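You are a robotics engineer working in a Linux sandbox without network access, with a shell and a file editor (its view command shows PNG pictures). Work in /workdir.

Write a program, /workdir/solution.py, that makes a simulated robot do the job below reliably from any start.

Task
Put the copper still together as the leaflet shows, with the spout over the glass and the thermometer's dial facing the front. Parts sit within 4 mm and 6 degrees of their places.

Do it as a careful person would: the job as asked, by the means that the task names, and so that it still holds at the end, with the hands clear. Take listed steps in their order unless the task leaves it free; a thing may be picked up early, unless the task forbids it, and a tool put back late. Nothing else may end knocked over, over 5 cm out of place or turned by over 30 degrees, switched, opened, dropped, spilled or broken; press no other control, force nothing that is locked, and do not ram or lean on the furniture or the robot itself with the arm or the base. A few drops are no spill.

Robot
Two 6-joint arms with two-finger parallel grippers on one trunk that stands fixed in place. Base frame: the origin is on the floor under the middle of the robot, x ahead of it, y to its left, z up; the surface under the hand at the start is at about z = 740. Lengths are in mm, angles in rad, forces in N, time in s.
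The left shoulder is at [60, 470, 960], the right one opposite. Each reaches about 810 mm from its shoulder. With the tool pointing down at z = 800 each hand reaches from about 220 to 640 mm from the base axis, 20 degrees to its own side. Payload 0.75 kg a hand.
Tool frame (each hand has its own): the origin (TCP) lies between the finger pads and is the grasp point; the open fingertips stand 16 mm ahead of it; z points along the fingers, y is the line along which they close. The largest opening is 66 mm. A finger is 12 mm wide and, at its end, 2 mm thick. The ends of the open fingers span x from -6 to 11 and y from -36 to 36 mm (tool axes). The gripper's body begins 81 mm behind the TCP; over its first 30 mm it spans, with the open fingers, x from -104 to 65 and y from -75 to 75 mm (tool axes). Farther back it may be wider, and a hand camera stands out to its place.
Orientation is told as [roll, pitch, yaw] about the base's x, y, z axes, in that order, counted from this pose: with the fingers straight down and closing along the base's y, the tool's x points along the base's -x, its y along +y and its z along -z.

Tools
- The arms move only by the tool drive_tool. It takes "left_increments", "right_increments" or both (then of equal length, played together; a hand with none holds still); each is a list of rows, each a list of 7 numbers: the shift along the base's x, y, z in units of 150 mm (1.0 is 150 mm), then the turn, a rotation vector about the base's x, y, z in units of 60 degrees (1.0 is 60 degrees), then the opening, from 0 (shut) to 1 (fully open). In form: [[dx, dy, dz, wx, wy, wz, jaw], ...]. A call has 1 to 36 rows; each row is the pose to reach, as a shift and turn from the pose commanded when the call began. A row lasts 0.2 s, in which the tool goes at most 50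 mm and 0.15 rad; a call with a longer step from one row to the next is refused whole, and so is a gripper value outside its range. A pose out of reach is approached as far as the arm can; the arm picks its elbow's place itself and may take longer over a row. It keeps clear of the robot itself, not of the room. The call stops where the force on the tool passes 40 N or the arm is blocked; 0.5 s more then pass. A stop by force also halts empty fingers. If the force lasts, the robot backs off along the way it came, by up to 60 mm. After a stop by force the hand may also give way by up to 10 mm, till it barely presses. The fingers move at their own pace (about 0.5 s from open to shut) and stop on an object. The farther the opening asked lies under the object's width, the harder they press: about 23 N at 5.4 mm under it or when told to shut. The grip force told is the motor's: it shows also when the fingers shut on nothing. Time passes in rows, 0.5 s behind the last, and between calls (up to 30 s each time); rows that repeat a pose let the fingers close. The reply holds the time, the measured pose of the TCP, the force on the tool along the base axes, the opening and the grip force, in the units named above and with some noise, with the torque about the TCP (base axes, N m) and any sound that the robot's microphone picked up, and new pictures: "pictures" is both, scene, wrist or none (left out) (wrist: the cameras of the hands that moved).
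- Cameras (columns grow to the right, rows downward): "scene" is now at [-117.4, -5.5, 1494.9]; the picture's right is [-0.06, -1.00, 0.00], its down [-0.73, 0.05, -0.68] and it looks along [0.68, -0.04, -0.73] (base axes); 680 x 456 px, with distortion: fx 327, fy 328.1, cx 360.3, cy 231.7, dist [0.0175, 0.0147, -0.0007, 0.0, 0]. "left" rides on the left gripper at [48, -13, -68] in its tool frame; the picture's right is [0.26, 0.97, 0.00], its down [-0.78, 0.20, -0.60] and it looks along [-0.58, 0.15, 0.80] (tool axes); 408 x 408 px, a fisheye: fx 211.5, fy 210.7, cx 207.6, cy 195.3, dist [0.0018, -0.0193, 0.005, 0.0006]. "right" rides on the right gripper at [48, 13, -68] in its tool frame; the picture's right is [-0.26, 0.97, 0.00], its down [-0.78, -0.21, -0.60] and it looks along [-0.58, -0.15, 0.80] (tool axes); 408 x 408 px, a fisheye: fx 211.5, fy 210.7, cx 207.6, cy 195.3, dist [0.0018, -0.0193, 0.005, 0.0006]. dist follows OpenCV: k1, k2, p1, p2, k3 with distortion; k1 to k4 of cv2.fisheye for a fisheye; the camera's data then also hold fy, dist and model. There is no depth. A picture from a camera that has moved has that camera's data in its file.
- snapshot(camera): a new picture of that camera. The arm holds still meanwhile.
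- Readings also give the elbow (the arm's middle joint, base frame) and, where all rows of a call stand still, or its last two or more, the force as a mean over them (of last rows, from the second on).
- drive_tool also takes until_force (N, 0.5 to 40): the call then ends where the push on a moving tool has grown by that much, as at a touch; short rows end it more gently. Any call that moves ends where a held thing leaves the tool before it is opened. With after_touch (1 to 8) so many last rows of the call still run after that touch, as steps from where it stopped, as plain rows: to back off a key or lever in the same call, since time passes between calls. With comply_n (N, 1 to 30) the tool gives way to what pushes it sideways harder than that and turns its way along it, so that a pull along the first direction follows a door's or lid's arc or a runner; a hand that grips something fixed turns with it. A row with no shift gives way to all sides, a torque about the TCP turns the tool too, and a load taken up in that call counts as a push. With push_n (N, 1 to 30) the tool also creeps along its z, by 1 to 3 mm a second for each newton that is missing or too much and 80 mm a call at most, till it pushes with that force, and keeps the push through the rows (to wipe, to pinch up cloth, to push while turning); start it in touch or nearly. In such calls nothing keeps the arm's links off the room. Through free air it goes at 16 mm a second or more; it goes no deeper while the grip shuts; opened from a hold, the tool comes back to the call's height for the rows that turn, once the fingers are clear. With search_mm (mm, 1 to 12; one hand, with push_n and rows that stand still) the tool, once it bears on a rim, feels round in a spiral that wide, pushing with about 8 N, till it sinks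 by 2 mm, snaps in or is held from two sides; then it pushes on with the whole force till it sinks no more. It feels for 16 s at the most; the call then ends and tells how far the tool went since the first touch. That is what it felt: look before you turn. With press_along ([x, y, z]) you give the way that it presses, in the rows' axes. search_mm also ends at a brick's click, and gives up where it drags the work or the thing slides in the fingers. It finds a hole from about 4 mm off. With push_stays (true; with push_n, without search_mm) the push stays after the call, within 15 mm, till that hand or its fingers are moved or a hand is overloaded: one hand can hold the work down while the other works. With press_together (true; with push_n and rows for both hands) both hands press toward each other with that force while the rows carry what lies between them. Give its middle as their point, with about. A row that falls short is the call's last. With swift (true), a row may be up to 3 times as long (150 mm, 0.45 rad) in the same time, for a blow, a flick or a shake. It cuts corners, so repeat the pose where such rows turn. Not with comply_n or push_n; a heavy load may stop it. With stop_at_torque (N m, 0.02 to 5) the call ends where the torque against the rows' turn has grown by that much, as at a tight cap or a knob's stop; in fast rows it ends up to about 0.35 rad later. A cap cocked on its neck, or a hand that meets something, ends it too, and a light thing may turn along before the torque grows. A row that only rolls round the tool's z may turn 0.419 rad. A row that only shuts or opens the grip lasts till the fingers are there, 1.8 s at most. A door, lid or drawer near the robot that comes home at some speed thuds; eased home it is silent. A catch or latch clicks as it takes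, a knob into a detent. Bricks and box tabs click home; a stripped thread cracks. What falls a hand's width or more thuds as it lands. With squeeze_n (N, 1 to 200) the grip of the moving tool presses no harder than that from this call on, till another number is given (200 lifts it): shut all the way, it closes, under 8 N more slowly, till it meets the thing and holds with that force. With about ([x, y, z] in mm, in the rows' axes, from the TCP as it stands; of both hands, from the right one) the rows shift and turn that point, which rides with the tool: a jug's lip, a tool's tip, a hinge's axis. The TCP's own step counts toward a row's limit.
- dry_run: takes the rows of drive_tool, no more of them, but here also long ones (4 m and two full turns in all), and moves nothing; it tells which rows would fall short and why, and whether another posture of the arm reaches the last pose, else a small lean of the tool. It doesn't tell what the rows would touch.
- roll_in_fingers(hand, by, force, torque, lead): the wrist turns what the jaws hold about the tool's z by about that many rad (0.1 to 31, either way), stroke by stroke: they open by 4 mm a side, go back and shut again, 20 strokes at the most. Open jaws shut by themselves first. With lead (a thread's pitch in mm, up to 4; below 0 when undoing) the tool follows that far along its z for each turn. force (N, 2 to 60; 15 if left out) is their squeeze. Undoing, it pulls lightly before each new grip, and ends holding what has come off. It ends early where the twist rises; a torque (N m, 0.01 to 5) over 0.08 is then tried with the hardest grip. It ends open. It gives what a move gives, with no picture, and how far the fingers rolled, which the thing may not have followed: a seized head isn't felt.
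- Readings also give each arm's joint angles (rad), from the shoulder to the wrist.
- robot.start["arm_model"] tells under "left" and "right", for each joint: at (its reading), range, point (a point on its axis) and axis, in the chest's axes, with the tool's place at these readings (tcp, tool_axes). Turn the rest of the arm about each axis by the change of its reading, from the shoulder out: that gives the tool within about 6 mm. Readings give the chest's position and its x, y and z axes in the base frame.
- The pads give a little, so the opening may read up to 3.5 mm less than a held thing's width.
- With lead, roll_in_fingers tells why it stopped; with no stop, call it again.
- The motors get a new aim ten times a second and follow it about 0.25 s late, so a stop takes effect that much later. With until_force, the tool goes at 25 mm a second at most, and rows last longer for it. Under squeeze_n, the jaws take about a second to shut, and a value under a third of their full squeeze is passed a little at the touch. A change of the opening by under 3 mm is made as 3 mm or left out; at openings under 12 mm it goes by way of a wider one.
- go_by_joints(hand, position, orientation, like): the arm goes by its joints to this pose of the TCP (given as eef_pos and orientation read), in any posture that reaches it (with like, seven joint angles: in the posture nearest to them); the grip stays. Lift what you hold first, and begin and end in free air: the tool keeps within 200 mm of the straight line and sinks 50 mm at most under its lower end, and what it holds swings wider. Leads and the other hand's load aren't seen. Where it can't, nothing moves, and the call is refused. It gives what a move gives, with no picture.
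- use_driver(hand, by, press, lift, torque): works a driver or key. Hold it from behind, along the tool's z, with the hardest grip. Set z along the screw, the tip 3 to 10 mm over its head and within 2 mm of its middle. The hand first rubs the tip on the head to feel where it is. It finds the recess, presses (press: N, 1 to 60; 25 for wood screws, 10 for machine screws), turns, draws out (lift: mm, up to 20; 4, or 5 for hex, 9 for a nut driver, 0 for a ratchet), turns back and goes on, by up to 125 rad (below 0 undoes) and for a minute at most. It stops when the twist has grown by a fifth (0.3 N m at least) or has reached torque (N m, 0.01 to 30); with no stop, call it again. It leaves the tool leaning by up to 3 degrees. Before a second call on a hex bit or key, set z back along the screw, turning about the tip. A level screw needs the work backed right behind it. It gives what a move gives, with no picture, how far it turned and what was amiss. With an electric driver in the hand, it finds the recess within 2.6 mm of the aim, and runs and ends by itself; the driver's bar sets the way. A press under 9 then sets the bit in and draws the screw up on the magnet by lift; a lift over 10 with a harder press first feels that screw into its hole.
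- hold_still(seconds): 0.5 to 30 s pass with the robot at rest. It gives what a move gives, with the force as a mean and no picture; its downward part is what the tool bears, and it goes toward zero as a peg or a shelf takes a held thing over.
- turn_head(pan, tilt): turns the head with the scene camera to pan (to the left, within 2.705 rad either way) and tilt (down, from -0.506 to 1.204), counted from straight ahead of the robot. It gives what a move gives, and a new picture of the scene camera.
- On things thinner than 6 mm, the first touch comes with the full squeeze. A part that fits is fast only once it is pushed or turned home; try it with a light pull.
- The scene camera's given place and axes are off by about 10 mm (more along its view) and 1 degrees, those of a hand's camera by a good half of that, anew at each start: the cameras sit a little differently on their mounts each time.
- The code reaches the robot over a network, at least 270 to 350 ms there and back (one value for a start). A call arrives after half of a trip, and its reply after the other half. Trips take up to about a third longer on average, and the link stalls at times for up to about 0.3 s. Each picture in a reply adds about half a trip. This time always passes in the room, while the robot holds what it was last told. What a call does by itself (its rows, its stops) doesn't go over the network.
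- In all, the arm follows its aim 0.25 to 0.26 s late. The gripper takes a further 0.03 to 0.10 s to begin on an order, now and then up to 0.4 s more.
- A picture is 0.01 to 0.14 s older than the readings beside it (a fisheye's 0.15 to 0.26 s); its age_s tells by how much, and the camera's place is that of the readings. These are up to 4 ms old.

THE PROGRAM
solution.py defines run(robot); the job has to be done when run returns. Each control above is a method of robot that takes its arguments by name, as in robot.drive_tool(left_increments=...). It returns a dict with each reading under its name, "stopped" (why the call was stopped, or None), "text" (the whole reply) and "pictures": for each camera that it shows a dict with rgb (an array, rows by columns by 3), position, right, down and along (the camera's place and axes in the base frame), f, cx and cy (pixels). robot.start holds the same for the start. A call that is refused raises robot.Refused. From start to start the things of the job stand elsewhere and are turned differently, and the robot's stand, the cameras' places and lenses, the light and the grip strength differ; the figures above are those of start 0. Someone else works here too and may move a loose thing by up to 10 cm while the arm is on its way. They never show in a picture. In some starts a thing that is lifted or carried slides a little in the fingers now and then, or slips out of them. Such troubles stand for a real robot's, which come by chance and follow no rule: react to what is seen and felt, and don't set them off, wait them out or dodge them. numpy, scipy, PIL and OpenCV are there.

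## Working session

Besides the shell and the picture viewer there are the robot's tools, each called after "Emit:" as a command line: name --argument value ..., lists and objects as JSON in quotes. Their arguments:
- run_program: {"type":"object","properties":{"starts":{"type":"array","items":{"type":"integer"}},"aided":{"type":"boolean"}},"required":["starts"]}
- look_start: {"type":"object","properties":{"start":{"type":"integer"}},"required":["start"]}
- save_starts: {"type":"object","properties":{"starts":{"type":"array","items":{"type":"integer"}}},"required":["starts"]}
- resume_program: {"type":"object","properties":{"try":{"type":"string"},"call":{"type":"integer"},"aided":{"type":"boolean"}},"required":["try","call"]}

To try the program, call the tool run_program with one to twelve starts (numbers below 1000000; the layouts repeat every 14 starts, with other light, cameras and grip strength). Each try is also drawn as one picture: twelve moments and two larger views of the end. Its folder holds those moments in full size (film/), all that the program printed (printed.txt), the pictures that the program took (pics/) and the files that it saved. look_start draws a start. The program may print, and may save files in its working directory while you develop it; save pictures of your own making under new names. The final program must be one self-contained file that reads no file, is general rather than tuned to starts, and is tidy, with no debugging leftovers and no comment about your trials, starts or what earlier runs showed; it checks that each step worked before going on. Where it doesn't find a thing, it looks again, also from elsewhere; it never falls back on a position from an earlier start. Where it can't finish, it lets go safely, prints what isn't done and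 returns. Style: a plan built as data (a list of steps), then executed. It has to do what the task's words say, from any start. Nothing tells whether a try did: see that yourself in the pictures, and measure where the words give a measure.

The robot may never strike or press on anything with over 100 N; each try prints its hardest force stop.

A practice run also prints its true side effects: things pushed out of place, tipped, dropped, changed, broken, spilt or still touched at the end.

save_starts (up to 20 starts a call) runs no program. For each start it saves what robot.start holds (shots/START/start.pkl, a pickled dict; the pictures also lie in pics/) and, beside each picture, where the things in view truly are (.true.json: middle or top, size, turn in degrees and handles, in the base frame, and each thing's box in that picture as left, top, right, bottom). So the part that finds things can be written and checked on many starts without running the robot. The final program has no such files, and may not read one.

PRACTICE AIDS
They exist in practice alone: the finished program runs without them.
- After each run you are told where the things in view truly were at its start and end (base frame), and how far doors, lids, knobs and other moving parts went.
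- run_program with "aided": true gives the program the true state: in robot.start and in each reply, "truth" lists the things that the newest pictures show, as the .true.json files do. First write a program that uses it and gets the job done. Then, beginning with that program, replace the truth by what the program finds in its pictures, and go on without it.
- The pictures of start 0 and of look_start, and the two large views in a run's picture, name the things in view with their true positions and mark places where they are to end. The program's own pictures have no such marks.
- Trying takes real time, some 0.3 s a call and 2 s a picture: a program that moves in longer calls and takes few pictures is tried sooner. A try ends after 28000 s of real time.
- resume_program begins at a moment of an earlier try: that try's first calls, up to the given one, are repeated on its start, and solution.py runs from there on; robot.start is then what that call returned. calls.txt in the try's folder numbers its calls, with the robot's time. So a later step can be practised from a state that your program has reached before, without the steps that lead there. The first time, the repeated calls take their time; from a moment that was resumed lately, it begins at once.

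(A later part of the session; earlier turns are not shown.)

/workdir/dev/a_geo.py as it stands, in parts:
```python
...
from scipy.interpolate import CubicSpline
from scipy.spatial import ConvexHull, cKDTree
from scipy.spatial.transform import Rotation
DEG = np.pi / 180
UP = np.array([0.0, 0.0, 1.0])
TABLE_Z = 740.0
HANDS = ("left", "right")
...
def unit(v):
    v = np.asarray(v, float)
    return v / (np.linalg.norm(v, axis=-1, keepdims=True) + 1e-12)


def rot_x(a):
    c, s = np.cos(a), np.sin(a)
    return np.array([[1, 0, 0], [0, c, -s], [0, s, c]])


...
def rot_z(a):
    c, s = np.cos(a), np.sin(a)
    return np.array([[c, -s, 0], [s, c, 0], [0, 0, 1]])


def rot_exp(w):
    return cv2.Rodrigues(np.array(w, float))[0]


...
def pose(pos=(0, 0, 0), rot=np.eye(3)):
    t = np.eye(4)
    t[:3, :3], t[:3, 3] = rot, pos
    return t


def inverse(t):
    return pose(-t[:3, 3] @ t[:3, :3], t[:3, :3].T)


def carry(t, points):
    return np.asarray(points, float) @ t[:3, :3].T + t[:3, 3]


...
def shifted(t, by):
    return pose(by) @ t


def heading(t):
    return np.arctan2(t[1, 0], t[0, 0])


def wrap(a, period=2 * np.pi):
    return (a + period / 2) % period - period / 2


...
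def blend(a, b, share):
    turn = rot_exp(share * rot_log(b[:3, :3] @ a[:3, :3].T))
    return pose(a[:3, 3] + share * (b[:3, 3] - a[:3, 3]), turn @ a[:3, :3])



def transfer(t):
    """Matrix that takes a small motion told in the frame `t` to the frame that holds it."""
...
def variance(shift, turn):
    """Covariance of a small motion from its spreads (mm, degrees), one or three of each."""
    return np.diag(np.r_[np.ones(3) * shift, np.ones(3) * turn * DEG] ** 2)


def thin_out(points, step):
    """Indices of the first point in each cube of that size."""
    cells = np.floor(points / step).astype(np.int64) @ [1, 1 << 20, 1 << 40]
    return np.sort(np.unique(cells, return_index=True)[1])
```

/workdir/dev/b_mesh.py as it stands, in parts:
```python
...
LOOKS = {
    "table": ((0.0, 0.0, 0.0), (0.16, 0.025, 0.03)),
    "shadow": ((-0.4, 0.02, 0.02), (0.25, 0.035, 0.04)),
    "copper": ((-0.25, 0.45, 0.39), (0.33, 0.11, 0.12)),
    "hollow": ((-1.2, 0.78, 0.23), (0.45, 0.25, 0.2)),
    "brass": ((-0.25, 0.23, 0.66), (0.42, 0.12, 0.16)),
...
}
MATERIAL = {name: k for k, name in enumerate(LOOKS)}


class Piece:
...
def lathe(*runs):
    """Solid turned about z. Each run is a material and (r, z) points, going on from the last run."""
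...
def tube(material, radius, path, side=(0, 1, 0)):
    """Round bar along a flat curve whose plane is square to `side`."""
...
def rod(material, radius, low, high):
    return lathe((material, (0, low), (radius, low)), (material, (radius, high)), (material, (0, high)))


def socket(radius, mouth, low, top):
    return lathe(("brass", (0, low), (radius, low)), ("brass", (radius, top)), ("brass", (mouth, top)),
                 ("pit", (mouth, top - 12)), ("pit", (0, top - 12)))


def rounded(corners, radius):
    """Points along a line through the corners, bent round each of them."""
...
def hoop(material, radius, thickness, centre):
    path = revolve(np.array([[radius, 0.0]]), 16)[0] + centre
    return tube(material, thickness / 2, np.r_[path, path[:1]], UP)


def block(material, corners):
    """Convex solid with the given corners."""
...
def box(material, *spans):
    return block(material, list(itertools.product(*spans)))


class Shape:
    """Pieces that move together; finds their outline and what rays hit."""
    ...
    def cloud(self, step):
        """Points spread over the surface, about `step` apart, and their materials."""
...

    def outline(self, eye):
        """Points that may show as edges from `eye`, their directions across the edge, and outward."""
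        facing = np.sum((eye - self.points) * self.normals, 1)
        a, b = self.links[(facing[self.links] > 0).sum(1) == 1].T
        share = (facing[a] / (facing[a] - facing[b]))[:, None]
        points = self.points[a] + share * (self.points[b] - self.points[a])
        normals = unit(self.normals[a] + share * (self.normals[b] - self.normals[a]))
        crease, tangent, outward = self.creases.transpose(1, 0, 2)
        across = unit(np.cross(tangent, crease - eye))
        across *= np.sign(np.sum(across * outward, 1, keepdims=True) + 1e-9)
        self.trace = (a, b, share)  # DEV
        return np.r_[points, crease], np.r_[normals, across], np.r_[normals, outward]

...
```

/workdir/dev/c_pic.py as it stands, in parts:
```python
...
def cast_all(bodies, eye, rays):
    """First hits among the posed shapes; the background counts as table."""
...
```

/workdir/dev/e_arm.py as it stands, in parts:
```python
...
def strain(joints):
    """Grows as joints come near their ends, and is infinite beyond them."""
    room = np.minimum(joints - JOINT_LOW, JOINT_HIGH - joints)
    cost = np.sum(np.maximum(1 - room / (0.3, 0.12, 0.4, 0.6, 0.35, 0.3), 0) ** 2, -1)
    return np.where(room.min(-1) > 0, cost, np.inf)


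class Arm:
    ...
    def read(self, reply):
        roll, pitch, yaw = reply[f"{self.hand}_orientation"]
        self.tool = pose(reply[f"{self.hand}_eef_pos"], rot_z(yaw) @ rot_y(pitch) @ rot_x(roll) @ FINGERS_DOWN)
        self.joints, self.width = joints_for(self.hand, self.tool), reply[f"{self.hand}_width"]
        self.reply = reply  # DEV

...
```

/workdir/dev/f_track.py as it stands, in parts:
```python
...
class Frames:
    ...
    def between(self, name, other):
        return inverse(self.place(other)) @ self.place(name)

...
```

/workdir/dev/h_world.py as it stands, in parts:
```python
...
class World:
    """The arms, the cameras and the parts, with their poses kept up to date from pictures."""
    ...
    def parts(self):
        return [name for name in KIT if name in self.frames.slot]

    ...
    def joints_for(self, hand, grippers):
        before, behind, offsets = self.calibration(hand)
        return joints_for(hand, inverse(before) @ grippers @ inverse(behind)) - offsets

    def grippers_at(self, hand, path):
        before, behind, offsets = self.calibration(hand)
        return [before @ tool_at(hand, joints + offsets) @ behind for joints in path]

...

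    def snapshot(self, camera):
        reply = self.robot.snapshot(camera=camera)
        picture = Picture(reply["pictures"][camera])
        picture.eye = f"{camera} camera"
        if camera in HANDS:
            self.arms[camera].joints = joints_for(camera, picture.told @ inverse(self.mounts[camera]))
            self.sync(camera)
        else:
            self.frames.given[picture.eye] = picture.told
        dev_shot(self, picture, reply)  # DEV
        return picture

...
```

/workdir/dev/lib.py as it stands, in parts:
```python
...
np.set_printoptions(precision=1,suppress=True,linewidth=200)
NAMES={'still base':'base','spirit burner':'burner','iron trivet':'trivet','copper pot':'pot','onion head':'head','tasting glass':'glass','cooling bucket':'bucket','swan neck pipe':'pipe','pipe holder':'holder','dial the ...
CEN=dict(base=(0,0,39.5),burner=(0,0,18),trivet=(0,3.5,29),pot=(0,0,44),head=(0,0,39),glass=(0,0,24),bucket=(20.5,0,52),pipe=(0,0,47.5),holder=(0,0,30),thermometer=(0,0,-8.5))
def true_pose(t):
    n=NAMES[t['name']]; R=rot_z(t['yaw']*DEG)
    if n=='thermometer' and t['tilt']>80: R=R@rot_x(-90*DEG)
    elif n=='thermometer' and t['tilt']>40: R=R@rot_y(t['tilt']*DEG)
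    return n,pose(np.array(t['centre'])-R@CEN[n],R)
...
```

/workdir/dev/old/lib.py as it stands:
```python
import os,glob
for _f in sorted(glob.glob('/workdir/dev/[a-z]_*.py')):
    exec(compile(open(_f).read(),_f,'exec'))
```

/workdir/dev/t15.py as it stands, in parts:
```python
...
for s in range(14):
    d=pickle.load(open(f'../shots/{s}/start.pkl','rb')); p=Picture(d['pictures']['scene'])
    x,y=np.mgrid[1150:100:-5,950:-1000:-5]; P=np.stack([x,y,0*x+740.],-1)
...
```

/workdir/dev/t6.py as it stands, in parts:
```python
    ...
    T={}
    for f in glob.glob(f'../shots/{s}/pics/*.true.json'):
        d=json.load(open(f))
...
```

View /workdir/pics/s.png

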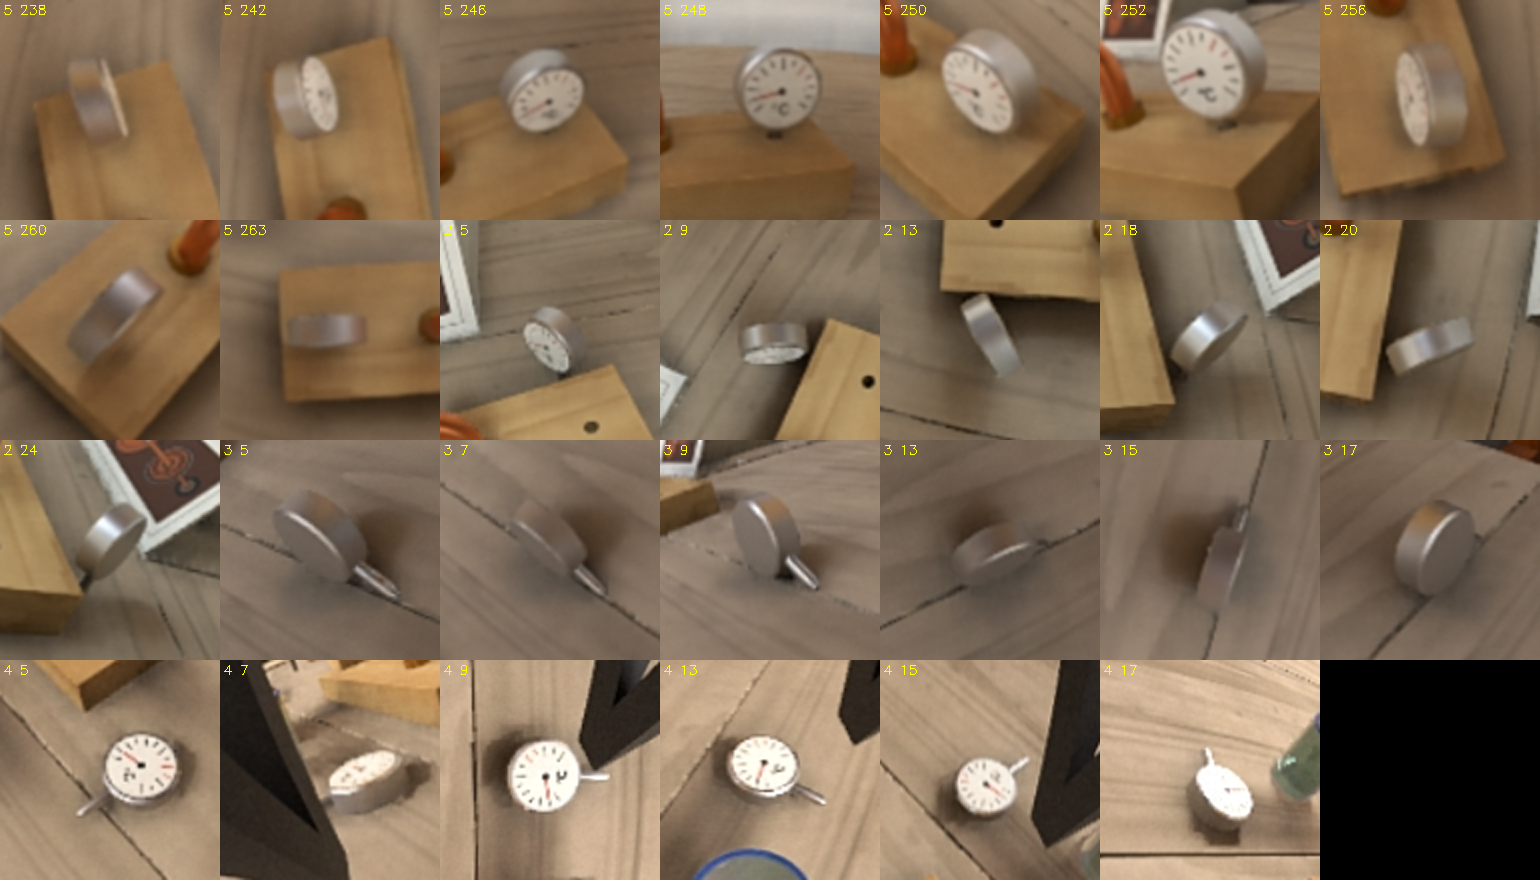

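```bash
cd /workdir/dev; df -h /workdir | tail -1; python - <<'E'
s=open('a_geo.py').read()
s=s.replace("from scipy.spatial import ConvexHull, cKDTree","from scipy.ndimage import distance_transform_edt\nfrom scipy.spatial import ConvexHull")
s=s.replace("@ a[:3, :3])\n\n\n\n","@ a[:3, :3])\n\n\n")
s+='''

def carry_all(poses, points):
    """The points as each of many poses carries them."""
    return points @ poses[:, :3, :3].transpose(0, 2, 1) + poses[:, None, :3, 3]
'''
open('a_geo.py','w').write(s)
s=open('b_mesh.py').read()
s=s.replace('''    def outline(self, eye):''','''    @functools.cached_property
    def field(self):
        cell = np.clip(self.radius / 50, 1.5, 6.0)
        points = self.cloud(cell)[0]
        corner = points.min(0) - FAR
        free = np.ones(np.ceil((points.max(0) + FAR - corner) / cell).astype(int) + 1, bool)
        free[tuple(np.round((points - corner) / cell).astype(int).T)] = False
        return corner, cell, (distance_transform_edt(free) * cell).astype(np.float16)

    def distance(self, points):
        """How far the points lie from the surface; true up to FAR."""
        corner, cell, grid = self.field
        index = np.moveaxis((points - corner) / cell + 0.5, -1, 0).astype(np.int32)
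        return grid.ravel()[np.ravel_multi_index(index, grid.shape, mode="clip")].astype(np.float32)

    def outline(self, eye):''')
s=s.replace('''MATERIAL = {name: k for k, name in enumerate(LOOKS)}
''','''MATERIAL = {name: k for k, name in enumerate(LOOKS)}
FAR = 45.0
''')
open('b_mesh.py','w').write(s)
E
cat > d_parts.py <<'E'


# ---------------------------------------------------------------- the gripper

FINGERTIP, MAX_OPENING = 16.0, 66.0
FINGERS_AT = np.array([2.5, 0.0, 0.0])  # the gripper's frame, midway along the fingertips' width, from the TCP
LENS_AT = np.array([45.5, 0.0, -68.0])
PALM = Shape(box("robot", (-106, 63), (-75, 75), (-125, -81)), box("robot", (-60, 45), (-45, 45), (-230, -125)),
             box("robot", (40, 68), (-30, 30), (-81, -72)))
PLATFORM = Shape(box("robot", (-100, 170), (-560, 560), (TABLE_Z, 880)))


@functools.lru_cache(32)
def jaws(width):
    """The two fingers in the gripper's frame."""
    blade = [(-5.3, 0, 16), (5.3, 0, 16), (-8.5, 2, 16), (4.4, 2, 16),
             (-31, 6.9, -58), (26.4, 6.9, -58), (-19, 31.3, -58), (20.2, 31.3, -58)]
    root = [(x, y, z) for x, z in ((15, -44), (28, -55), (28, -62), (22, -80), (-12, -80), (-12, -50)) for y in (0, 26)]
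    pieces = []
    for side, (corners, sharp_from) in itertools.product((1, -1), ((blade, -38), (root, 0))):
        piece = block("robot", (np.array(corners) + (0, width / 2, 0)) * (1, side, 1))
        piece.creases = piece.creases[piece.creases[:, 0, 2] > sharp_from]
        pieces.append(piece)
    return Shape(*pieces)


@functools.lru_cache(32)
def gripper_points(width):
    """Points on the gripper, densest at the fingertips, and the extra room that each should have."""
    fine, coarse = jaws(width).cloud(5.0)[0], jaws(width).cloud(13.0)[0]
    points = np.r_[fine[fine[:, 2] > -6], coarse[coarse[:, 2] <= -6], PALM.cloud(24.0)[0]]
    return points, np.minimum(0.07 * (FINGERTIP - points[:, 2]), 10)


def opening_for(width):
    return min(round(width) + 20.0, MAX_OPENING)


def pinches(centre, axis, width, closings, beyond=7.0):
    """Grips on a bar or wall: the fingers close along each of `closings` and lean by every angle to `axis`."""
    grips = []
    for y, lean in itertools.product(unit(closings), np.arange(0, 360, 8) * DEG):
        z = rot_exp(lean * y) @ -unit(axis)
        grips.append((pose(np.array(centre) + (beyond - FINGERTIP) * z, np.c_[np.cross(y, z), y, z]), width))
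    return grips


def bar_pinches(centre, axis, width, beyond=7.0):
    first = unit(np.cross(axis, (1, 0, 0) if abs(axis[0]) < 0.5 else (0, 1, 0)))
    return pinches(centre, axis, width, [rot_exp(a * unit(axis)) @ first for a in np.arange(0, 360, 15) * DEG], beyond)


# ---------------------------------------------------------------- the kit

ROUND = 24
LEG_ANGLES = np.array([90, 210, 330]) * DEG
PIN_X = 70.0


def around(angle, radius=1.0, z=0.0):
    return np.array([radius * np.cos(angle), radius * np.sin(angle), z])


class Part:
    """A thing's shape, its symmetry about its own z, its grips, the sides that it can rest on,
    and the tips that the hand's camera should see while it is held."""

    def __init__(self, pieces, symmetry=1, pinches=(), downs=(), tips=()):
        self.shape, self.symmetry, self.pinches, self.tips = Shape(*pieces), symmetry, pinches, np.array(tips, float)
        self.cloud, self.paint = self.shape.cloud(np.clip(self.shape.radius / 22, 1.5, 3.5))
        self.coarse = self.cloud[thin_out(self.cloud, np.clip(self.shape.radius / 8, 4, 10))]
        self.rests = [self.resting(down) for down in ((0, 0, -1), *downs)]

    @functools.cached_property
    def grips(self):
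        """Poses of the gripper in the part's frame that leave it room, with their widths and drawbacks."""
        places, widths = (np.array(column) for column in zip(*self.pinches))
        room = np.full(len(places), FAR)
        for width in np.unique(widths):
            some = widths == width
            for opening in (round(width) + 8.0, opening_for(width)):
                points, pad = gripper_points(opening)
                room[some] = np.minimum(room[some], (self.shape.distance(carry_all(places[some], points)) - pad / 2).min(1))
        places, widths = places[room > 1.2], widths[room > 1.2]
        return places, widths, np.array([self.hidden(place, width) for place, width in zip(places, widths)])

    def hidden(self, grip, width):
        """The share of the tips that the camera can't see in this grip."""
        if not len(self.tips):
            return 0.0
        eye = carry(grip, LENS_AT)
        rays = unit(self.tips - eye)
        depth = cast_all([(self.shape, np.eye(4)), (jaws(round(width)), grip)], eye, rays)[0]
        return np.mean((depth < np.linalg.norm(self.tips - eye, axis=1) - 10) | (rays @ unit(grip[:3, 3] - eye) < 0.62))

    def variants(self, place):
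        """The poses that look the same as `place`."""
        return [place @ pose(rot=rot_z(k * 2 * np.pi / self.symmetry)) for k in range(self.symmetry)]

    def likest(self, place, other):
        """The pose that looks the same as `place` and is turned most like `other`."""
        turn = place[:3, :3].T @ other[:3, :3]
        spin = np.arctan2(turn[1, 0] - turn[0, 1], turn[0, 0] + turn[1, 1])
        return place @ pose(rot=rot_z(spin if self.symmetry == ROUND else spin - wrap(spin, 2 * np.pi / self.symmetry)))

    def resting(self, down):
        rot = Rotation.align_vectors([-UP], [down])[0].as_matrix()
        return pose((0, 0, TABLE_Z - np.min(self.shape.faces @ rot[2])), rot)


def make_base():
    holes = [lathe(("pit", (0, 16.3), (4.9, 16.4)), ("pit", (0, 16.5))).at(pose(around(a, 53.2) - (85, 0, 0)))
             for a in LEG_ANGLES]
    pedestal = lathe(("iron", (0, 16.4), (24, 16.4)), ("iron", (24, 17)), ("iron", (7.3, 29.7)),
                     ("iron", (7.3, 68.7)), ("iron", (44.9, 68.7)), ("iron", (44.9, 79)),
                     ("iron", (41.5, 79)), ("iron", (41.5, 73)), ("iron", (0, 73)))
    return Part([box("walnut", (-165, 165), (-72, 72), (0, 16.4)), *holes, pedestal.at(pose((55, 0, 0))),
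                 hoop("brass", 27.2, 4.2, (-85, 0, 18)), hoop("brass", 19.7, 4.2, (131.3, 0, 18))])


def make_burner():
    body = lathe(("brass", (0, 0), (23.8, 0)), ("brass", (23.8, 16.4)), ("brass", (7.2, 24.8)),
                 ("brass", (7.2, 28.6)), ("brass", (2.8, 28.6)), ("steel", (2.8, 36)), ("steel", (0, 36)))
    return Part([body], ROUND, bar_pinches((0, 0, 13), UP, 47.6, 4.5))


def make_trivet():
    band = lathe(("iron", (46.3, 42.4), (49.9, 42.4)), ("iron", (49.9, 58)), ("iron", (46.3, 58)),
                 ("iron", (46.3, 42.4)), ("iron", (46.4, 42.4)))
    legs = [rod("iron", 3.4, 0, 55).at(pose(around(a, 53.3))) for a in LEG_ANGLES]
    angles = (LEG_ANGLES[:, None] + np.arange(24, 97, 12) * DEG).ravel()
    grips = [g for a in angles for g in pinches(around(a, 48.1, 50), UP, 3.6, [around(a), -around(a)], 8)]
    return Part([band, *legs], 3, grips)


def make_pot():
    body = lathe(("copper", (0, 0), (36.8, 0)),
                 ("copper", (52.7, 6.7), (61, 32), (57.2, 50), (42.4, 64), (26.1, 70.2)),
                 ("copper", (26.1, 88)), ("copper", (23.3, 88)), ("hollow", (23.3, 60)), ("hollow", (0, 60)))
    loop = rounded([(50, -18.4, 44.8), (79, -18.4, 58.4), (79, 18.4, 58.4), (50, 18.4, 44.8)], 15.5)
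    handles = [tube("brass", 2.8, loop, (-13.6, 0, 29)).at(pose(rot=rot_z(a))) for a in (0, np.pi)]
    return Part([body, *handles], 2, bar_pinches((0, 0, 81), UP, 52.2, 6))


def make_head():
    body = lathe(("copper", (0, 0), (20.8, 0)), ("copper", (20.8, 18.4)),
                 ("copper", (38.5, 20), (44, 30), (35.8, 42), (19, 52), (11.2, 60.1)))
    return Part([body, socket(10.4, 8, 60.1, 78)], ROUND, bar_pinches((0, 0, 70), UP, 20.8))


def make_glass():
    body = lathe(("glass", (0, 0), (15, 0)), ("glass", (19.4, 46)), ("glass", (17.9, 46)),
                 ("glass", (13.5, 5)), ("glass", (0, 5)))
    return Part([body, hoop("cobalt", 18.8, 2.5, (0, 0, 47.1))], ROUND, bar_pinches((0, 0, 37), UP, 37.5))


def make_bucket():
    body = lathe(("copper", (0, 0), (39.1, 0)), ("copper", (39.3, 82.3)), ("copper", (37.3, 82.3)),
                 ("hollow", (37.3, 50)), ("hollow", (0, 50)))
    spout = tube("copper", 3.3, rounded([(36, 0, 15), (71, 0, 15.5), (78, 0, 3.1)], 5))
    return Part([body, hoop("copper", 38.8, 3.5, (0, 0, 82.3)), socket(10.6, 7, 82.2, 104), spout],
                1, bar_pinches((0, 0, 95), UP, 21.2))


def make_pipe():
    bends = np.array([(-PIN_X, 0, 54), (-PIN_X, 0, 71.6), (-43.1, 0, 76.5), (53, 0, 50.4),
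                      (PIN_X, 0, 37.4), (PIN_X, 0, 17.4)])
    ends = [lathe(("brass", (0, z), (5, z)), ("brass", (5, z + 12)), ("brass", (8.8, z + 12)),
                  ("brass", (8.8, z + 17.7)), ("brass", (0, z + 17.7))).at(pose((x, 0, 0)))
            for x, z in ((PIN_X, 0), (-PIN_X, 36))]
    slope = bends[3] - bends[2]
    return Part([tube("copper", 5.9, rounded(bends, 6)), *ends, socket(6.6, 2.8, 72, 95).at(pose((-40, 0, 0)))],
                1, bar_pinches(bends[2] + 0.42 * slope, unit(slope), 11.8, 9), [(0, 1, 0), (0, -1, 0)],
                [(PIN_X, 0, 14), (-PIN_X, 0, 50)])


def make_thermometer():
    case = lathe(("steel", (0, -5.8), (17, -5.8)), ("steel", (17, 5.8)), ("steel", (15.2, 5.8)), ("dial", (0, 5.8)))
    grips = pinches((0, 0, 0), UP, 11.6, [(0, 1, 0), (0, -1, 0)])
    grips += pinches((0, 0, 0), (0, 1, 0), 34, [(1, 0, 0), (-1, 0, 0)], 2.0)
    return Part([case.at(pose(rot=rot_x(90 * DEG))), rod("steel", 2.5, -34, -16)], 1, grips,
                [(0, 1, 0), (0, -1, 0), (0.89, 0, -0.46), (-0.89, 0, -0.46)], [(0, 0, z) for z in (-33, -29, -25)])


def make_holder():
    return Part([box("pine", (-117.5, 117.5), (-32, 32), (0, 23.6)), box("pine", (-113.8, -82), (-16, 16), (23.6, 60))])


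def make_leaflet():
    return Part([block("paper", [(x + d, y, z) for x, z in ((0, 0), (120, 270)) for y in (-210, 210) for d in (0, 3)])])


KIT = {"leaflet": make_leaflet(), "base": make_base(), "pot": make_pot(), "bucket": make_bucket(), "head": make_head(),
       "holder": make_holder(), "trivet": make_trivet(), "burner": make_burner(), "glass": make_glass(),
       "pipe": make_pipe(), "thermometer": make_thermometer()}
E
cat > i_plan.py <<'E'


# ---------------------------------------------------------------- planning

APPROACH, HOVER = 35.0, 25.0  # free way behind a grip, and over a part's entry into its place
REGRIP_COST = 3.0


class Station:
    """A place for a part: a pose in the frame `parent`, shifted so that its mates meet.
    A mate is a point of the part, another part and the point on that one. `entry` is how deep the part sinks in."""

    def __init__(self, parent, local, entry=0.0, mates=(), cost=0.0):
        self.parent, self.local, self.entry, self.mates, self.cost = parent, local, entry, mates, cost

    def at(self, local, cost=0.0):
        return Station(self.parent, local, self.entry, self.mates, cost)

    def place(self, world):
        place = world.place(self.parent) @ self.local
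        if not self.mates:
            return place
        own = np.array([point for point, _, _ in self.mates], float)
        theirs = np.array([carry(world.place(other), point) for _, other, point in self.mates])
        if len(own) == 2:
            turn = Rotation.align_vectors([theirs[1] - theirs[0]], [place[:3, :3] @ (own[1] - own[0])])[0]
            place = pose(place[:3, 3], turn.as_matrix() @ place[:3, :3])
        return shifted(place, np.mean(theirs - carry(place, own), 0))


def room_at(points, pad, obstacles):
    """The least free room round each set of points."""
    room = np.minimum((points[..., 2] - TABLE_Z - pad).min(-1) * 2, FAR)
    low, high = points.min(-2), points.max(-2)
    for shape, place in obstacles:
        corners = carry(place, shape.faces.reshape(-1, 3))
        near = np.all((low < corners.max(0) + FAR) & (high > corners.min(0) - FAR), -1)
        if near.any():
            room[near] = np.minimum(room[near], (shape.distance(carry(inverse(place), points[near])) - pad).min(-1))
    return room


def pose_costs(world, hand, grippers, openings, obstacles, moves=()):
    """How awkward each gripper pose is; the arm also has to reach the poses that `moves` make of them."""
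    tilt = np.arccos(np.clip(-grippers[:, 2, 2], -1, 1))
    costs = np.full(len(grippers), np.inf)
    some = np.flatnonzero(tilt < 80 * DEG)
    joints = np.array([world.joints_for(hand, poses) for poses in (grippers[some], *(move(grippers[some]) for move in moves))])
    costs[some] = (tilt[some] / (50 * DEG)) ** 2 + strain(joints).max(0)
    costs[some[np.ptp(joints, axis=0).max(-1) > 1]] = np.inf
    for opening in np.unique(openings):
        some = np.flatnonzero(np.isfinite(costs) & (openings == opening))
        points, pad = gripper_points(opening)
        room = room_at(carry_all(grippers[some], points), pad, obstacles)
        costs[some] += np.where(room > 1.5, 2 * np.maximum(1 - room / 16, 0) ** 2, np.inf)
    return costs


def backed(grippers, by=APPROACH):
    return grippers @ pose((0, 0, -by))


class Moves:
    """The cheapest way to bring a part to one of its goals, setting it down for a new grip where that helps."""

    def __init__(self, world, name, goals, stopovers):
        self.world, self.part, self.obstacles = world, KIT[name], world.obstacles(name)
        self.grips, self.widths, self.blind = self.part.grips
        self.stations, self.values = goals, np.zeros(len(goals))
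        start = self.grip_costs(world.place(name), 12.0)
        ends = self.station_costs(goals)
        totals = start + ends.min(0)
        if totals.min() > REGRIP_COST + 1.5:
            extra = stopovers()
            middle = self.station_costs(extra)
            values, onward = np.full(len(extra), np.inf), ends.min(0)
            for _ in range(3):
                values = (middle + onward).min((1, 2)) + REGRIP_COST + [station.cost for station in extra]
                onward = np.minimum(onward, (middle + values[:, None, None]).min(0))
            self.stations, self.values, totals = goals + extra, np.r_[self.values, values], start + onward
        hand, index = np.unravel_index(np.argmin(totals), totals.shape)
        self.cost, self.hand, self.grip, self.width = totals.min(), HANDS[hand], self.grips[index], self.widths[index]

    def costs(self, hand, grippers, widths, entry):
        openings = np.array([opening_for(width) for width in widths])
        return pose_costs(self.world, hand, grippers, openings, self.obstacles,
                          (backed, lambda poses: shifted(poses, (0, 0, entry + HOVER))))

    def grip_costs(self, place, entry):
        return np.array([self.costs(hand, place @ self.grips, self.widths, entry) for hand in HANDS])

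    def station_costs(self, stations):
        return np.array([self.grip_costs(station.place(self.world), station.entry) + 3 * self.blind * (station.entry > 0)
                         for station in stations])

    def destination(self, grip):
        """Where to take the part, now that it is held in this grip."""
        totals = self.values + [self.costs(self.hand, (station.place(self.world) @ grip)[None], [self.width], station.entry)[0]
                                for station in self.stations]
        return self.stations[np.argmin(totals)] if np.isfinite(totals.min()) else None


def table_stations(world, name, rests, count=8):
    """Free places on the table, well spread, with the part turned every way."""
    part = KIT[name]
    spots = np.array([(x, y, TABLE_Z) for x in range(280, 601, 20) for y in range(-400, 401, 20)])
    reach = np.linalg.norm(part.cloud - part.shape.centre, axis=1).max() + 10
    disc = np.array([around(a, r, z) for a in np.arange(16) * np.pi / 8 for r in (0.3 * reach, 0.65 * reach, reach)
                     for z in (20, 50)])
    spots = spots[room_at(spots[:, None] + disc, 0, world.obstacles(name)) > 15]
    farthest = np.max([np.linalg.norm(spots - SHOULDER[hand], axis=1) for hand in HANDS], 0)
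    chosen = []
    for spot in spots[np.argsort(farthest)]:
        if len(chosen) < count and all(np.linalg.norm(spot - other) > 90 for other in chosen):
            chosen.append(spot)
    stations = []
    for spot, rest in itertools.product(chosen, rests):
        upright = rest[2, 2] > 0.99
        for turn in np.arange(0, 360 / (part.symmetry if upright else 1), 30) * DEG:
            place = pose(rot=rot_z(turn)) @ rest
            stations.append(Station(None, shifted(place, (*(spot - carry(place, part.shape.centre))[:2], 0))))
    return stations


def raised(world, hand, gripper, height):
    """Joint angles that hold the gripper at least that high, drawn in toward the shoulder where it must."""
    gripper = shifted(gripper, (0, 0, max(height - gripper[2, 3], 0)))
    wrist = carry(gripper, (0, 0, -WRIST_TO_TCP)) - SHOULDER[hand]
    excess = np.linalg.norm(wrist[:2]) - np.sqrt(max(585 ** 2 - wrist[2] ** 2, 0))
    gripper = shifted(gripper, (*(-unit(wrist[:2]) * max(excess, 0)), 0))
    return np.clip(world.joints_for(hand, gripper), JOINT_LOW + 0.05, JOINT_HIGH - 0.05)


def route(world, hand, goal):
    """A joint path to the goal that keeps the gripper and its load clear of everything, or None."""
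    arm, held = world.arms[hand], world.held(hand)
    points, pad = gripper_points(float(round(arm.width)))
    if held:
        load = carry(world.frames.between(held, hand), KIT[held].coarse)
        points, pad = np.r_[points, load], np.r_[pad, np.full(len(load), 2.0)]
    obstacles, ends, best = world.obstacles(held), world.grippers_at(hand, [arm.joints, goal]), (np.inf, None)
    for heights in [(0, 0), *itertools.product(np.arange(TABLE_Z + 90, TABLE_Z + 400, 50), repeat=2)]:
        if abs(heights[0] - heights[1]) > 110:
            continue
        path = [raised(world, hand, end, height) for end, height in zip(ends, heights) if height > end[2, 3]] + [goal]
        length = sum(np.abs(b - a)[:5].sum() for a, b in zip([arm.joints, *path], path))
        if length > best[0]:
            continue
        samples = np.concatenate([np.linspace(a, b, int(np.abs(b - a) @ (30, 30, 25, 12, 12, 5)) + 2)
                                  for a, b in zip([arm.joints, *path], path)])
        clouds = carry_all(np.array(world.grippers_at(hand, samples)), points)
        room = room_at(clouds, pad, obstacles)
        wanted = np.min([room[k] + 0.25 * np.linalg.norm(clouds - clouds[k], axis=2).max(1) for k in (0, -1)], 0)
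        cost = length + 0.4 * np.maximum(np.minimum(wanted, 30) - room - 2, 0).max()
        if cost < best[0] and room.min() > min(4, room[0] - 1, room[-1] - 1):
            best = cost, path
    return best[1]


VIEWS = np.array([place for place, _ in bar_pinches((0, 0, 0), UP, 0, FINGERTIP) if place[2, 2] < -0.5])


def viewpoint(world, point, distance, tried=(), facing=None):
    """A hand and its pose for a look at the point from a new side, or at a face with that normal."""
    options = []
    for hand, more in itertools.product(HANDS, (0, 40, 90, 160)):
        grippers = shifted(backed(VIEWS, distance + more), point)
        costs = pose_costs(world, hand, grippers, np.full(len(VIEWS), MAX_OPENING), world.obstacles()) + more / 80
        sights = unit(carry_all(grippers, LENS_AT[None])[:, 0] - point)
        for eye in tried:
            costs += 3 * np.exp((sights @ unit(eye - point) - 1) / 0.12)
        if facing is not None:
            costs += 8 * np.maximum(0.65 - np.abs(sights @ facing), 0)
        costs += 0.15 * np.abs(world.joints_for(hand, grippers) - world.arms[hand].joints).sum(1)
        options.append((costs.min(), hand, grippers[np.argmin(costs)]))
    cost, hand, gripper = min(options, key=lambda option: option[0])
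    return (hand, gripper) if np.isfinite(cost) else None
E
python - <<'E'
s=open('h_world.py').read()
s=s.replace('''    def snapshot(self, camera):''','''    def obstacles(self, but=None):
        things = [(KIT[name].shape, self.place(name)) for name in self.parts() if name != but]
        return things + [(PLATFORM, np.eye(4))]

    def snapshot(self, camera):''')
open('h_world.py','w').write(s)
E
cat > t16.py <<'E'
from lib import *
import json,sys
SE={"burner":Station("base",pose((-85,0,16.4)),4),"trivet":Station("base",pose((-85,0,10)),7),"pot":Station("base",pose((-85,0,65)),4),"head":Station("base",pose((-85,0,135)),19),
"glass":Station("base",pose((131.3,0,16.4)),4),"bucket":Station("base",pose((55,0,73)),6),"pipe":Station("base",pose((-15,0,165)),12),"thermometer":Station("base",pose((-55,0,282)),12)}
class F: pass
t=time.time()
for n in SE: print(n,len(KIT[n].pinches),len(KIT[n].grips[0]),(KIT[n].grips[2]==0).sum(),end='; ')
print(time.time()-t,len(gripper_points(40.)[0]))
for s in map(int,sys.argv[1:]):
    r=F(); r.start=pickle.load(open(f'../shots/{s}/start.pkl','rb')); w=World(r)
    for f in glob.glob(f'../shots/{s}/pics/*.true.json'):
        for t in json.load(open(f)):
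            if t['name'] in NAMES: n,T=true_pose(t); w.frames.put(n,None,T,variance(1,1))
    w.frames.put('leaflet',None,pose((730,0,740)),variance(1,1))
    out=[]
    for n,seat in SE.items():
        if n not in w.parts(): out.append(n+' missing'); w.frames.put(n,'base',seat.local,variance(1,1)); continue
        part=KIT[n]; goals=[seat.at(v) for v in part.variants(seat.local)]; t=time.time(); txt=n[:4]
        def stop():
            rests={'pipe':part.rests[1:3],'thermometer':part.rests[1:2]}.get(n,part.rests[:1])
            e=table_stations(w,n,rests)
            if n=='thermometer': e+=[seat.at(seat.local@pose(rot=rot_z(a*DEG)),1) for a in range(30,331,30)]
            return e
        for k in range(4):
            m=Moves(w,n,goals,stop); st=m.destination(m.grip) if np.isfinite(m.cost) else None
            if st is None: txt+=' FAIL'; break
            tl=lambda T: round(np.arccos(-(T@m.grip)[2,2])/DEG)
            txt+=f' {m.hand[0]}{m.cost:.1f}({tl(w.place(n))},{tl(st.place(w))})'+('w' if st.cost else '')+(f'W{m.width:.0f}' if n=='thermometer' else '')
            w.frames.put(n,st.parent,st.local,variance(1,1))
            if st in goals: break
        w.frames.put(n,'base',seat.local,variance(1,1))
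        out.append(txt+(f' {time.time()-t:.0f}s' if time.time()-t>3 else ''))
    print(s,' | '.join(out),flush=True)
E
python t16.py 0 1 2 3 4 5 6 7 8 9 10 11 12 13
```

```text
/dev/vda        252G  1.7G   80G   3% /
burner 1080 1080 1080; trivet 1890 603 603; pot 1080 483 483; head 1080 586 586; glass 1080 1080 1080; bucket 1080 432 432; pipe 1080 627 13; thermometer 180 180 132; 1.1769194602966309 466Traceback (most recent call last):
  File "/workdir/dev/t16.py", line 13, in <module>
    if t['name'] in NAMES: n,T=true_pose(t); w.frames.put(n,None,T,variance(1,1))
       ~^^^^^^^^
TypeError: string indices must be integers, not 'str'
```

```bash
cd /workdir/dev; sed -i "s/for t in json.load(open(f)):/for t in json.load(open(f))['things']:/" t16.py; python t16.py 0 1 2 3 4 5 6 7 8 9 10 11 12 13
```

```text
burner 1080 1080 1080; trivet 1890 603 603; pot 1080 483 483; head 1080 586 586; glass 1080 1080 1080; bucket 1080 432 432; pipe 1080 627 13; thermometer 180 180 132; 1.1637256145477295 466
0 burn l4.3(48,48) | triv l5.2(40,40) r0.8(32,32) | pot l1.3(40,40) | head l1.8(48,48) | glas r0.1(8,8) | buck r0.0(0,0) | pipe r2.1(20,20) | ther FAIL
1 burn l0.7(0,0) | triv l1.0(32,32) | pot l0.0(0,0) | head l0.0(0,0) | glas FAIL | buck r1.1(32,32) | pipe r2.3(29,29) | ther r5.8(40,40)wW12 l0.5(24,24)W12
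2 burn l1.4(24,24) | triv l0.0(0,0) | pot l0.2(16,16) | head l0.8(32,32) | glas r2.8(32,32) | buck r0.2(16,16) | pipe r1.4(39,39) | ther r5.6(32,32)wW12 r0.4(22,22)W34
3 burn l1.7(24,24) | triv l0.2(16,16) | pot l0.5(24,24) | head l1.2(32,32) | glas r1.7(40,40) | buck r1.3(40,40) | pipe FAIL 3s | ther r11.2(2,64)wW12 l5.5(72,72)W12 3s
4 burn FAIL | triv l0.8(32,32) | pot l1.3(40,40) | head l1.4(40,40) | glas r0.0(0,0) | buck r0.1(8,8) | pipe r3.8(51,51) | ther r9.0(20,20)W34 l3.5(12,78)W34
5 burn l0.8(8,8) | triv l0.1(8,8) | pot l0.2(16,16) | head l0.5(24,24) | glas r2.6(32,32) | buck r0.4(16,16) | pipe r2.1(20,20) | ther r4.9(22,22)wW34 r0.5(24,24)W12
6 burn l0.7(0,0) | triv l0.2(16,16) | pot l0.0(0,0) | head l0.1(8,8) | glas FAIL | buck r0.8(32,32) | pipe r1.9(20,20) | ther FAIL
7 burn l2.0(24,24) | triv l0.5(24,24) | pot l0.8(32,32) | head l1.3(40,40) | glas r0.0(0,0) | buck r0.0(0,0) | pipe r1.9(39,39) | ther r7.5(4,4)W34 l3.2(28,62)W34
8 burn l0.7(0,0) | triv l0.2(16,16) | pot l0.0(0,0) | head l0.1(8,8) | glas r6.5(8,8) l3.4(16,16) | buck r0.5(24,24) | pipe r1.5(39,39) | ther r0.9(22,22)W34
9 burn l2.1(32,32) | triv l0.1(8,8) | pot l0.5(24,24) | head l0.8(24,24) | glas r0.0(0,0) | buck r0.1(8,8) | pipe r3.6(51,51) | ther r7.7(4,4)W34 l3.3(36,54)W34
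10 burn l0.8(0,0) | triv l0.0(0,0) | pot l0.1(8,8) | head l0.2(16,16) | glas FAIL | buck r1.1(32,32) | pipe r1.9(20,20) | ther r8.5(4,4)W34 r3.2(28,62)W34
11 burn l0.7(0,0) | triv l0.5(24,24) | pot l0.1(8,8) | head l0.2(16,16) | glas r0.0(0,0) | buck r1.1(32,32) | pipe r1.7(17,17) | ther r5.2(30,32)wW12 r0.4(22,22)W34
12 burn l1.0(0,0) | triv l0.0(0,0) | pot l0.1(8,8) | head l0.2(16,16) | glas r0.0(0,0) | buck r0.8(32,32) | pipe r1.7(17,17) | ther r23.4(12,12)W34 r16.7(36,36)W34 l8.1(28,62)wW34 r0.4(22,22)W34 5s
13 burn r3.4(40,40) | triv l0.1(8,8) | pot l0.0(0,0) | head l0.1(8,8) | glas r0.0(0,0) | buck r0.1(8,8) | pipe r1.8(17,17) | ther r0.9(24,24)W12
```

```bash
cd /workdir/dev; python - <<'E'
s=open('b_mesh.py').read()
a=s.index("    @functools.cached_property\n    def field"); b=s.index("    def outline")
s=s[:a]+'''    @functools.cached_property
    def field(self):
        """A grid that holds the nearest point of the surface for each cell."""
        cell = np.clip(self.radius / 60, 1.5, 6.0)
        points = self.cloud(0.7 * cell)[0].astype(np.float32)
        corner = points.min(0) - FAR
        owner = np.full(np.ceil((points.max(0) + FAR - corner) / cell).astype(int) + 1, -1, np.int32)
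        owner[tuple(np.round((points - corner) / cell).astype(int).T)] = np.arange(len(points))
        return corner, cell, points, owner[tuple(distance_transform_edt(owner < 0, None, False, True))]

    def distance(self, points):
        corner, cell, surface, owner = self.field
        index = np.moveaxis((points - corner) / cell + 0.5, -1, 0).astype(np.int32)
        apart = points - surface[owner.ravel()[np.ravel_multi_index(index, owner.shape, mode="clip")]]
        return np.sqrt(np.einsum("...k,...k", apart, apart))

'''+s[b:]
open('b_mesh.py','w').write(s)
s=open('d_parts.py').read()
s=s.replace('''    return Part([tube("copper", 5.9, rounded(bends, 6)), *ends, socket(6.6, 2.8, 72, 95).at(pose((-40, 0, 0)))],
                1, bar_pinches(bends[2] + 0.42 * slope, unit(slope), 11.8, 9), [(0, 1, 0), (0, -1, 0)],
                [(PIN_X, 0, 14), (-PIN_X, 0, 50)])''','''    grips = bar_pinches(bends[2] + 0.42 * slope, unit(slope), 11.8, 9) + bar_pinches((-40, 0, 89), UP, 13.2, 3.5)
    return Part([tube("copper", 5.9, rounded(bends, 6)), *ends, socket(6.6, 2.8, 72, 95).at(pose((-40, 0, 0)))],
                1, grips, [(0, 1, 0), (0, -1, 0)], [(PIN_X, 0, 14), (-PIN_X, 0, 50)])''')
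s=s.replace("round(width) + 20.0","round(width) + 16.0")
open('d_parts.py','w').write(s)
E
time python t16.py 0 1 3 4 6 8 10 12
```

```text
burner 1080 1080 1080; trivet 1890 677 677; pot 1080 512 512; head 1080 606 606; glass 1080 1080 1080; bucket 1080 432 432; pipe 2160 1193 97; thermometer 180 180 132; 1.7090883255004883 466
0 burn l4.3(48,48) | triv l5.1(40,40) r0.8(32,32) | pot l1.3(40,40) | head l1.8(48,48) | glas r0.1(8,8) | buck r0.0(0,0) | pipe r0.3(16,16) | ther FAIL
1 burn l0.6(0,0) | triv l0.9(32,32) | pot l0.0(0,0) | head l0.0(0,0) | glas FAIL | buck r1.1(32,32) | pipe r0.9(32,32) | ther r5.8(40,40)wW12 l0.5(24,24)W12
3 burn l1.3(24,24) | triv l0.2(16,16) | pot l0.5(24,24) | head l1.2(32,32) | glas r1.6(40,40) | buck r1.3(40,40) | pipe r10.5(56,34) l4.8(18,72) 13s | ther r11.2(2,64)wW12 l5.5(72,72)W12 3s
4 burn FAIL | triv l0.8(32,32) | pot l1.3(40,40) | head l1.4(40,40) | glas r0.0(0,0) | buck r0.1(8,8) | pipe r3.8(51,51) | ther r9.0(20,20)W34 l3.5(12,78)W34
6 burn l0.6(0,0) | triv l0.2(16,16) | pot l0.0(0,0) | head l0.1(8,8) | glas FAIL | buck r0.8(32,32) | pipe r0.5(24,24) | ther FAIL
8 burn l0.6(0,0) | triv l0.2(16,16) | pot l0.0(0,0) | head l0.1(8,8) | glas r6.2(8,8) l3.2(16,16) | buck r0.5(24,24) | pipe r1.0(32,32) | ther r1.0(22,22)W34
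10 burn l0.7(0,0) | triv l0.0(0,0) | pot l0.1(8,8) | head l0.2(16,16) | glas FAIL | buck r1.1(32,32) | pipe r0.5(24,24) | ther r8.5(4,4)W34 r3.2(28,62)W34
12 burn l0.7(8,8) | triv l0.0(0,0) | pot l0.1(8,8) | head l0.2(16,16) | glas r0.0(0,0) | buck r0.8(32,32) | pipe r0.2(16,16) | ther r23.2(20,20)W34 r16.7(36,36)W34 l8.1(28,62)wW34 r0.4(22,22)W34 5s
real	1m0.365s
user	1m0.049s
sys	0m0.228s
```

```bash
cd /workdir/dev; cat > t17.py <<'E'
from lib import *
import json,sys
src=open('t16.py').read(); exec(src[src.index('SE={'):src.index('t=time.time()')])
def setup(s,upto):
    r=F(); r.start=pickle.load(open(f'../shots/{s}/start.pkl','rb')); w=World(r)
    for f in glob.glob(f'../shots/{s}/pics/*.true.json'):
        for t in json.load(open(f))['things']:
            if t['name'] in NAMES: n,T=true_pose(t); w.frames.put(n,None,T,variance(1,1))
    w.frames.put('leaflet',None,pose((730,0,740)),variance(1,1))
    for n in SE:
        if n==upto: break
        w.frames.put(n,'base',SE[n].local,variance(1,1))
    return w
for s,n,at in ((4,'burner',1),(1,'glass',1),(6,'glass',1),(10,'glass',1),(0,'thermometer',0),(6,'thermometer',0),(12,'thermometer',0)):
    w=setup(s,n); P=SE[n].place(w) if at else w.place(n); G,W,_=KIT[n].grips; print(s,n,P[:3,3],round(heading(w.place('base'))/DEG),round(heading(P)/DEG))
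    for h in HANDS:
        g=P@G; st=strain(w.joints_for(h,g)); tilt=np.arccos(-g[:,2,2])/DEG; ok=np.flatnonzero(np.isfinite(st)&(tilt<80))
        if not len(ok): continue
        pts,pad=gripper_points(opening_for(W[0])); C=carry_all(g[ok],pts); room=room_at(C,pad,w.obstacles(n))
        for k in np.argsort(-room)[:2]:
            d={m:KIT[m].shape.distance(carry(inverse(w.place(m)),C[k]))-pad for m in w.parts() if m!=n}; d['table']=2*(C[k,:,2]-740-pad); m=min(d,key=lambda m:d[m].min())
            print('  ',h,len(ok),f'tilt {tilt[ok[k]]:.0f} az {np.arctan2(g[ok[k],1,2],g[ok[k],0,2])/DEG:.0f} strain {st[ok[k]]:.1f} room {room[k]:.1f}',m,pts[d[m].argmin()])
E
python t17.py
```

```text
4 burner [530.5 -31.9 755.9] 174 174
   left 33 tilt 32 az -66 strain 0.4 room 5.4 base [-5.3 32.  16. ]
   left 33 tilt 40 az -81 strain 0.8 room 5.0 base [  5.3 -32.   16. ]
   right 81 tilt 16 az 54 strain 0.5 room 6.2 base [ 5.1 32.5 16. ]
   right 81 tilt 16 az 39 strain 0.4 room 6.2 base [ 5.1 32.5 16. ]
1 glass [575.  -20.6 755.9] -27 -27
   left 27 tilt 48 az -72 strain 0.5 room -2.9 base [-49.7  65.  -81. ]
   left 27 tilt 56 az -72 strain 0.3 room -3.6 base [-27.6  40.9 -58. ]
   right 46 tilt 40 az 63 strain 0.0 room -0.2 base [-15.2  30.5  -6.2]
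   right 46 tilt 48 az 63 strain 0.2 room -0.5 base [ -1.8 -46.6 -28.4]
6 glass [565.3  35.8 755.9] 10 10
   left 61 tilt 56 az -80 strain 0.0 room 0.1 base [ 11.9  37.1 -13.6]
   left 61 tilt 48 az -80 strain 0.0 room -0.0 base [ 11.9  37.1 -13.6]
   right 21 tilt 40 az 55 strain 0.5 room -2.1 base [ 54.  30. -72.]
   right 21 tilt 48 az 70 strain 0.5 room -2.2 base [ 28.  40. -55.]
10 glass [601.3  -5.  755.9] 0 0
   left 17 tilt 40 az -45 strain 0.9 room -1.8 base [ 20.1 -31.8 -35.8]
   left 17 tilt 64 az -60 strain 1.0 room -2.8 base [  9.6 -47.8 -45.2]
   right 21 tilt 40 az 60 strain 1.2 room -1.6 base [ 12.2  31.1 -28.4]
   right 21 tilt 40 az 45 strain 0.3 room -2.1 base [ 54.  30. -72.]
0 thermometer [ 791.9 -391.4  757. ] 87 160
6 thermometer [ 784.5 -388.7  757. ] 10 178
12 thermometer [ 666. -299.  746.] -59 -45
   right 13 tilt 12 az 45 strain 1.0 room 5.2 table [-6.9 15.  16. ]
   right 13 tilt 20 az 45 strain 0.0 room 4.6 table [  5.3 -14.   16. ]
```

```bash
cd /workdir/dev; python - <<'E'
import pickle
d=pickle.load(open('../shots/0/start.pkl','rb'))
for j in d['arm_model']['right']['joints'] if 'joints' in d['arm_model']['right'] else d['arm_model']['right']: print(j)
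print(d['arm_model']['right'].keys() if hasattr(d['arm_model']['right'],'keys') else '')
E
cat kin.py
```

```text
at
range
point
axis
slides
tcp
tool_axes
dict_keys(['at', 'range', 'point', 'axis', 'slides', 'tcp', 'tool_axes'])
import numpy as np
from scipy.spatial.transform import Rotation as Rot
D=np.pi/180
R0=np.diag([-1.,1,-1])
def rx(a): c,s=np.cos(a),np.sin(a); return np.array([[1,0,0],[0,c,-s],[0,s,c]])
def ry(a): c,s=np.cos(a),np.sin(a); return np.array([[c,0,s],[0,1,0],[-s,0,c]])
def rz(a): c,s=np.cos(a),np.sin(a); return np.array([[c,-s,0],[s,c,0],[0,0,1]])
def rpy(r,p,y): return rz(y)@ry(p)@rx(r)@R0
SH={'left':np.array([60.,470,960]),'right':np.array([60.,-470,960])}
SG={'left':-1,'right':1}
LO=np.array([-3.054,-1.815,0.035,-3.054,-1.8326,-3.054]);HI=np.array([3.054,1.2217,3.1067,3.054,2.199,3.054])
L1=np.hypot(300,60);A1=np.arctan2(60,300);L2=300.;L3=199.7
def q6(q): q=np.array(q); return q[[0,1,3,4,5,6]] if len(q)==7 else q
def fk(h,q,full=False):
    q=q6(q); s=SG[h]
    Ra=rz(s*q[0])@ry(q[1]); e=SH[h]+Ra@[60,0,300]
    Rb=Ra@ry(q[2]); w=e+Rb[:,2]*L2
    R=Rb@rz(s*q[3])@ry(q[4])@rz(s*q[5])
    p=w+R[:,2]*L3
    return (p,R,e,w) if full else (p,R)
def ik(h,p,R,flip=False):
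    s=SG[h]; w=np.asarray(p)-R[:,2]*L3-SH[h]; d=np.linalg.norm(w)
    c=(d*d-L1*L1-L2*L2)/(2*L1*L2)
    if abs(c)>1: return None
    g=np.arccos(c); az=np.arctan2(w[1],w[0])
    q1=np.arctan2(np.hypot(w[0],w[1]),w[2])-np.arctan2(L2*np.sin(g),L1+L2*c)-A1; q2=g+A1
    M=(rz(az)@ry(q1+q2)).T@R
    b=np.arccos(np.clip(M[2,2],-1,1)); a=np.arctan2(M[1,2],M[0,2]); cc=np.arctan2(M[2,1],-M[2,0])
    if flip: a,b,cc=a-np.sign(a)*np.pi,-b,cc-np.sign(cc)*np.pi
    return np.array([s*az,q1,q2,s*a,b,s*cc])
def okq(q,m=0.08): return q is not None and (q>LO+m).all() and (q<HI-m).all() and q[2]>0.45
```

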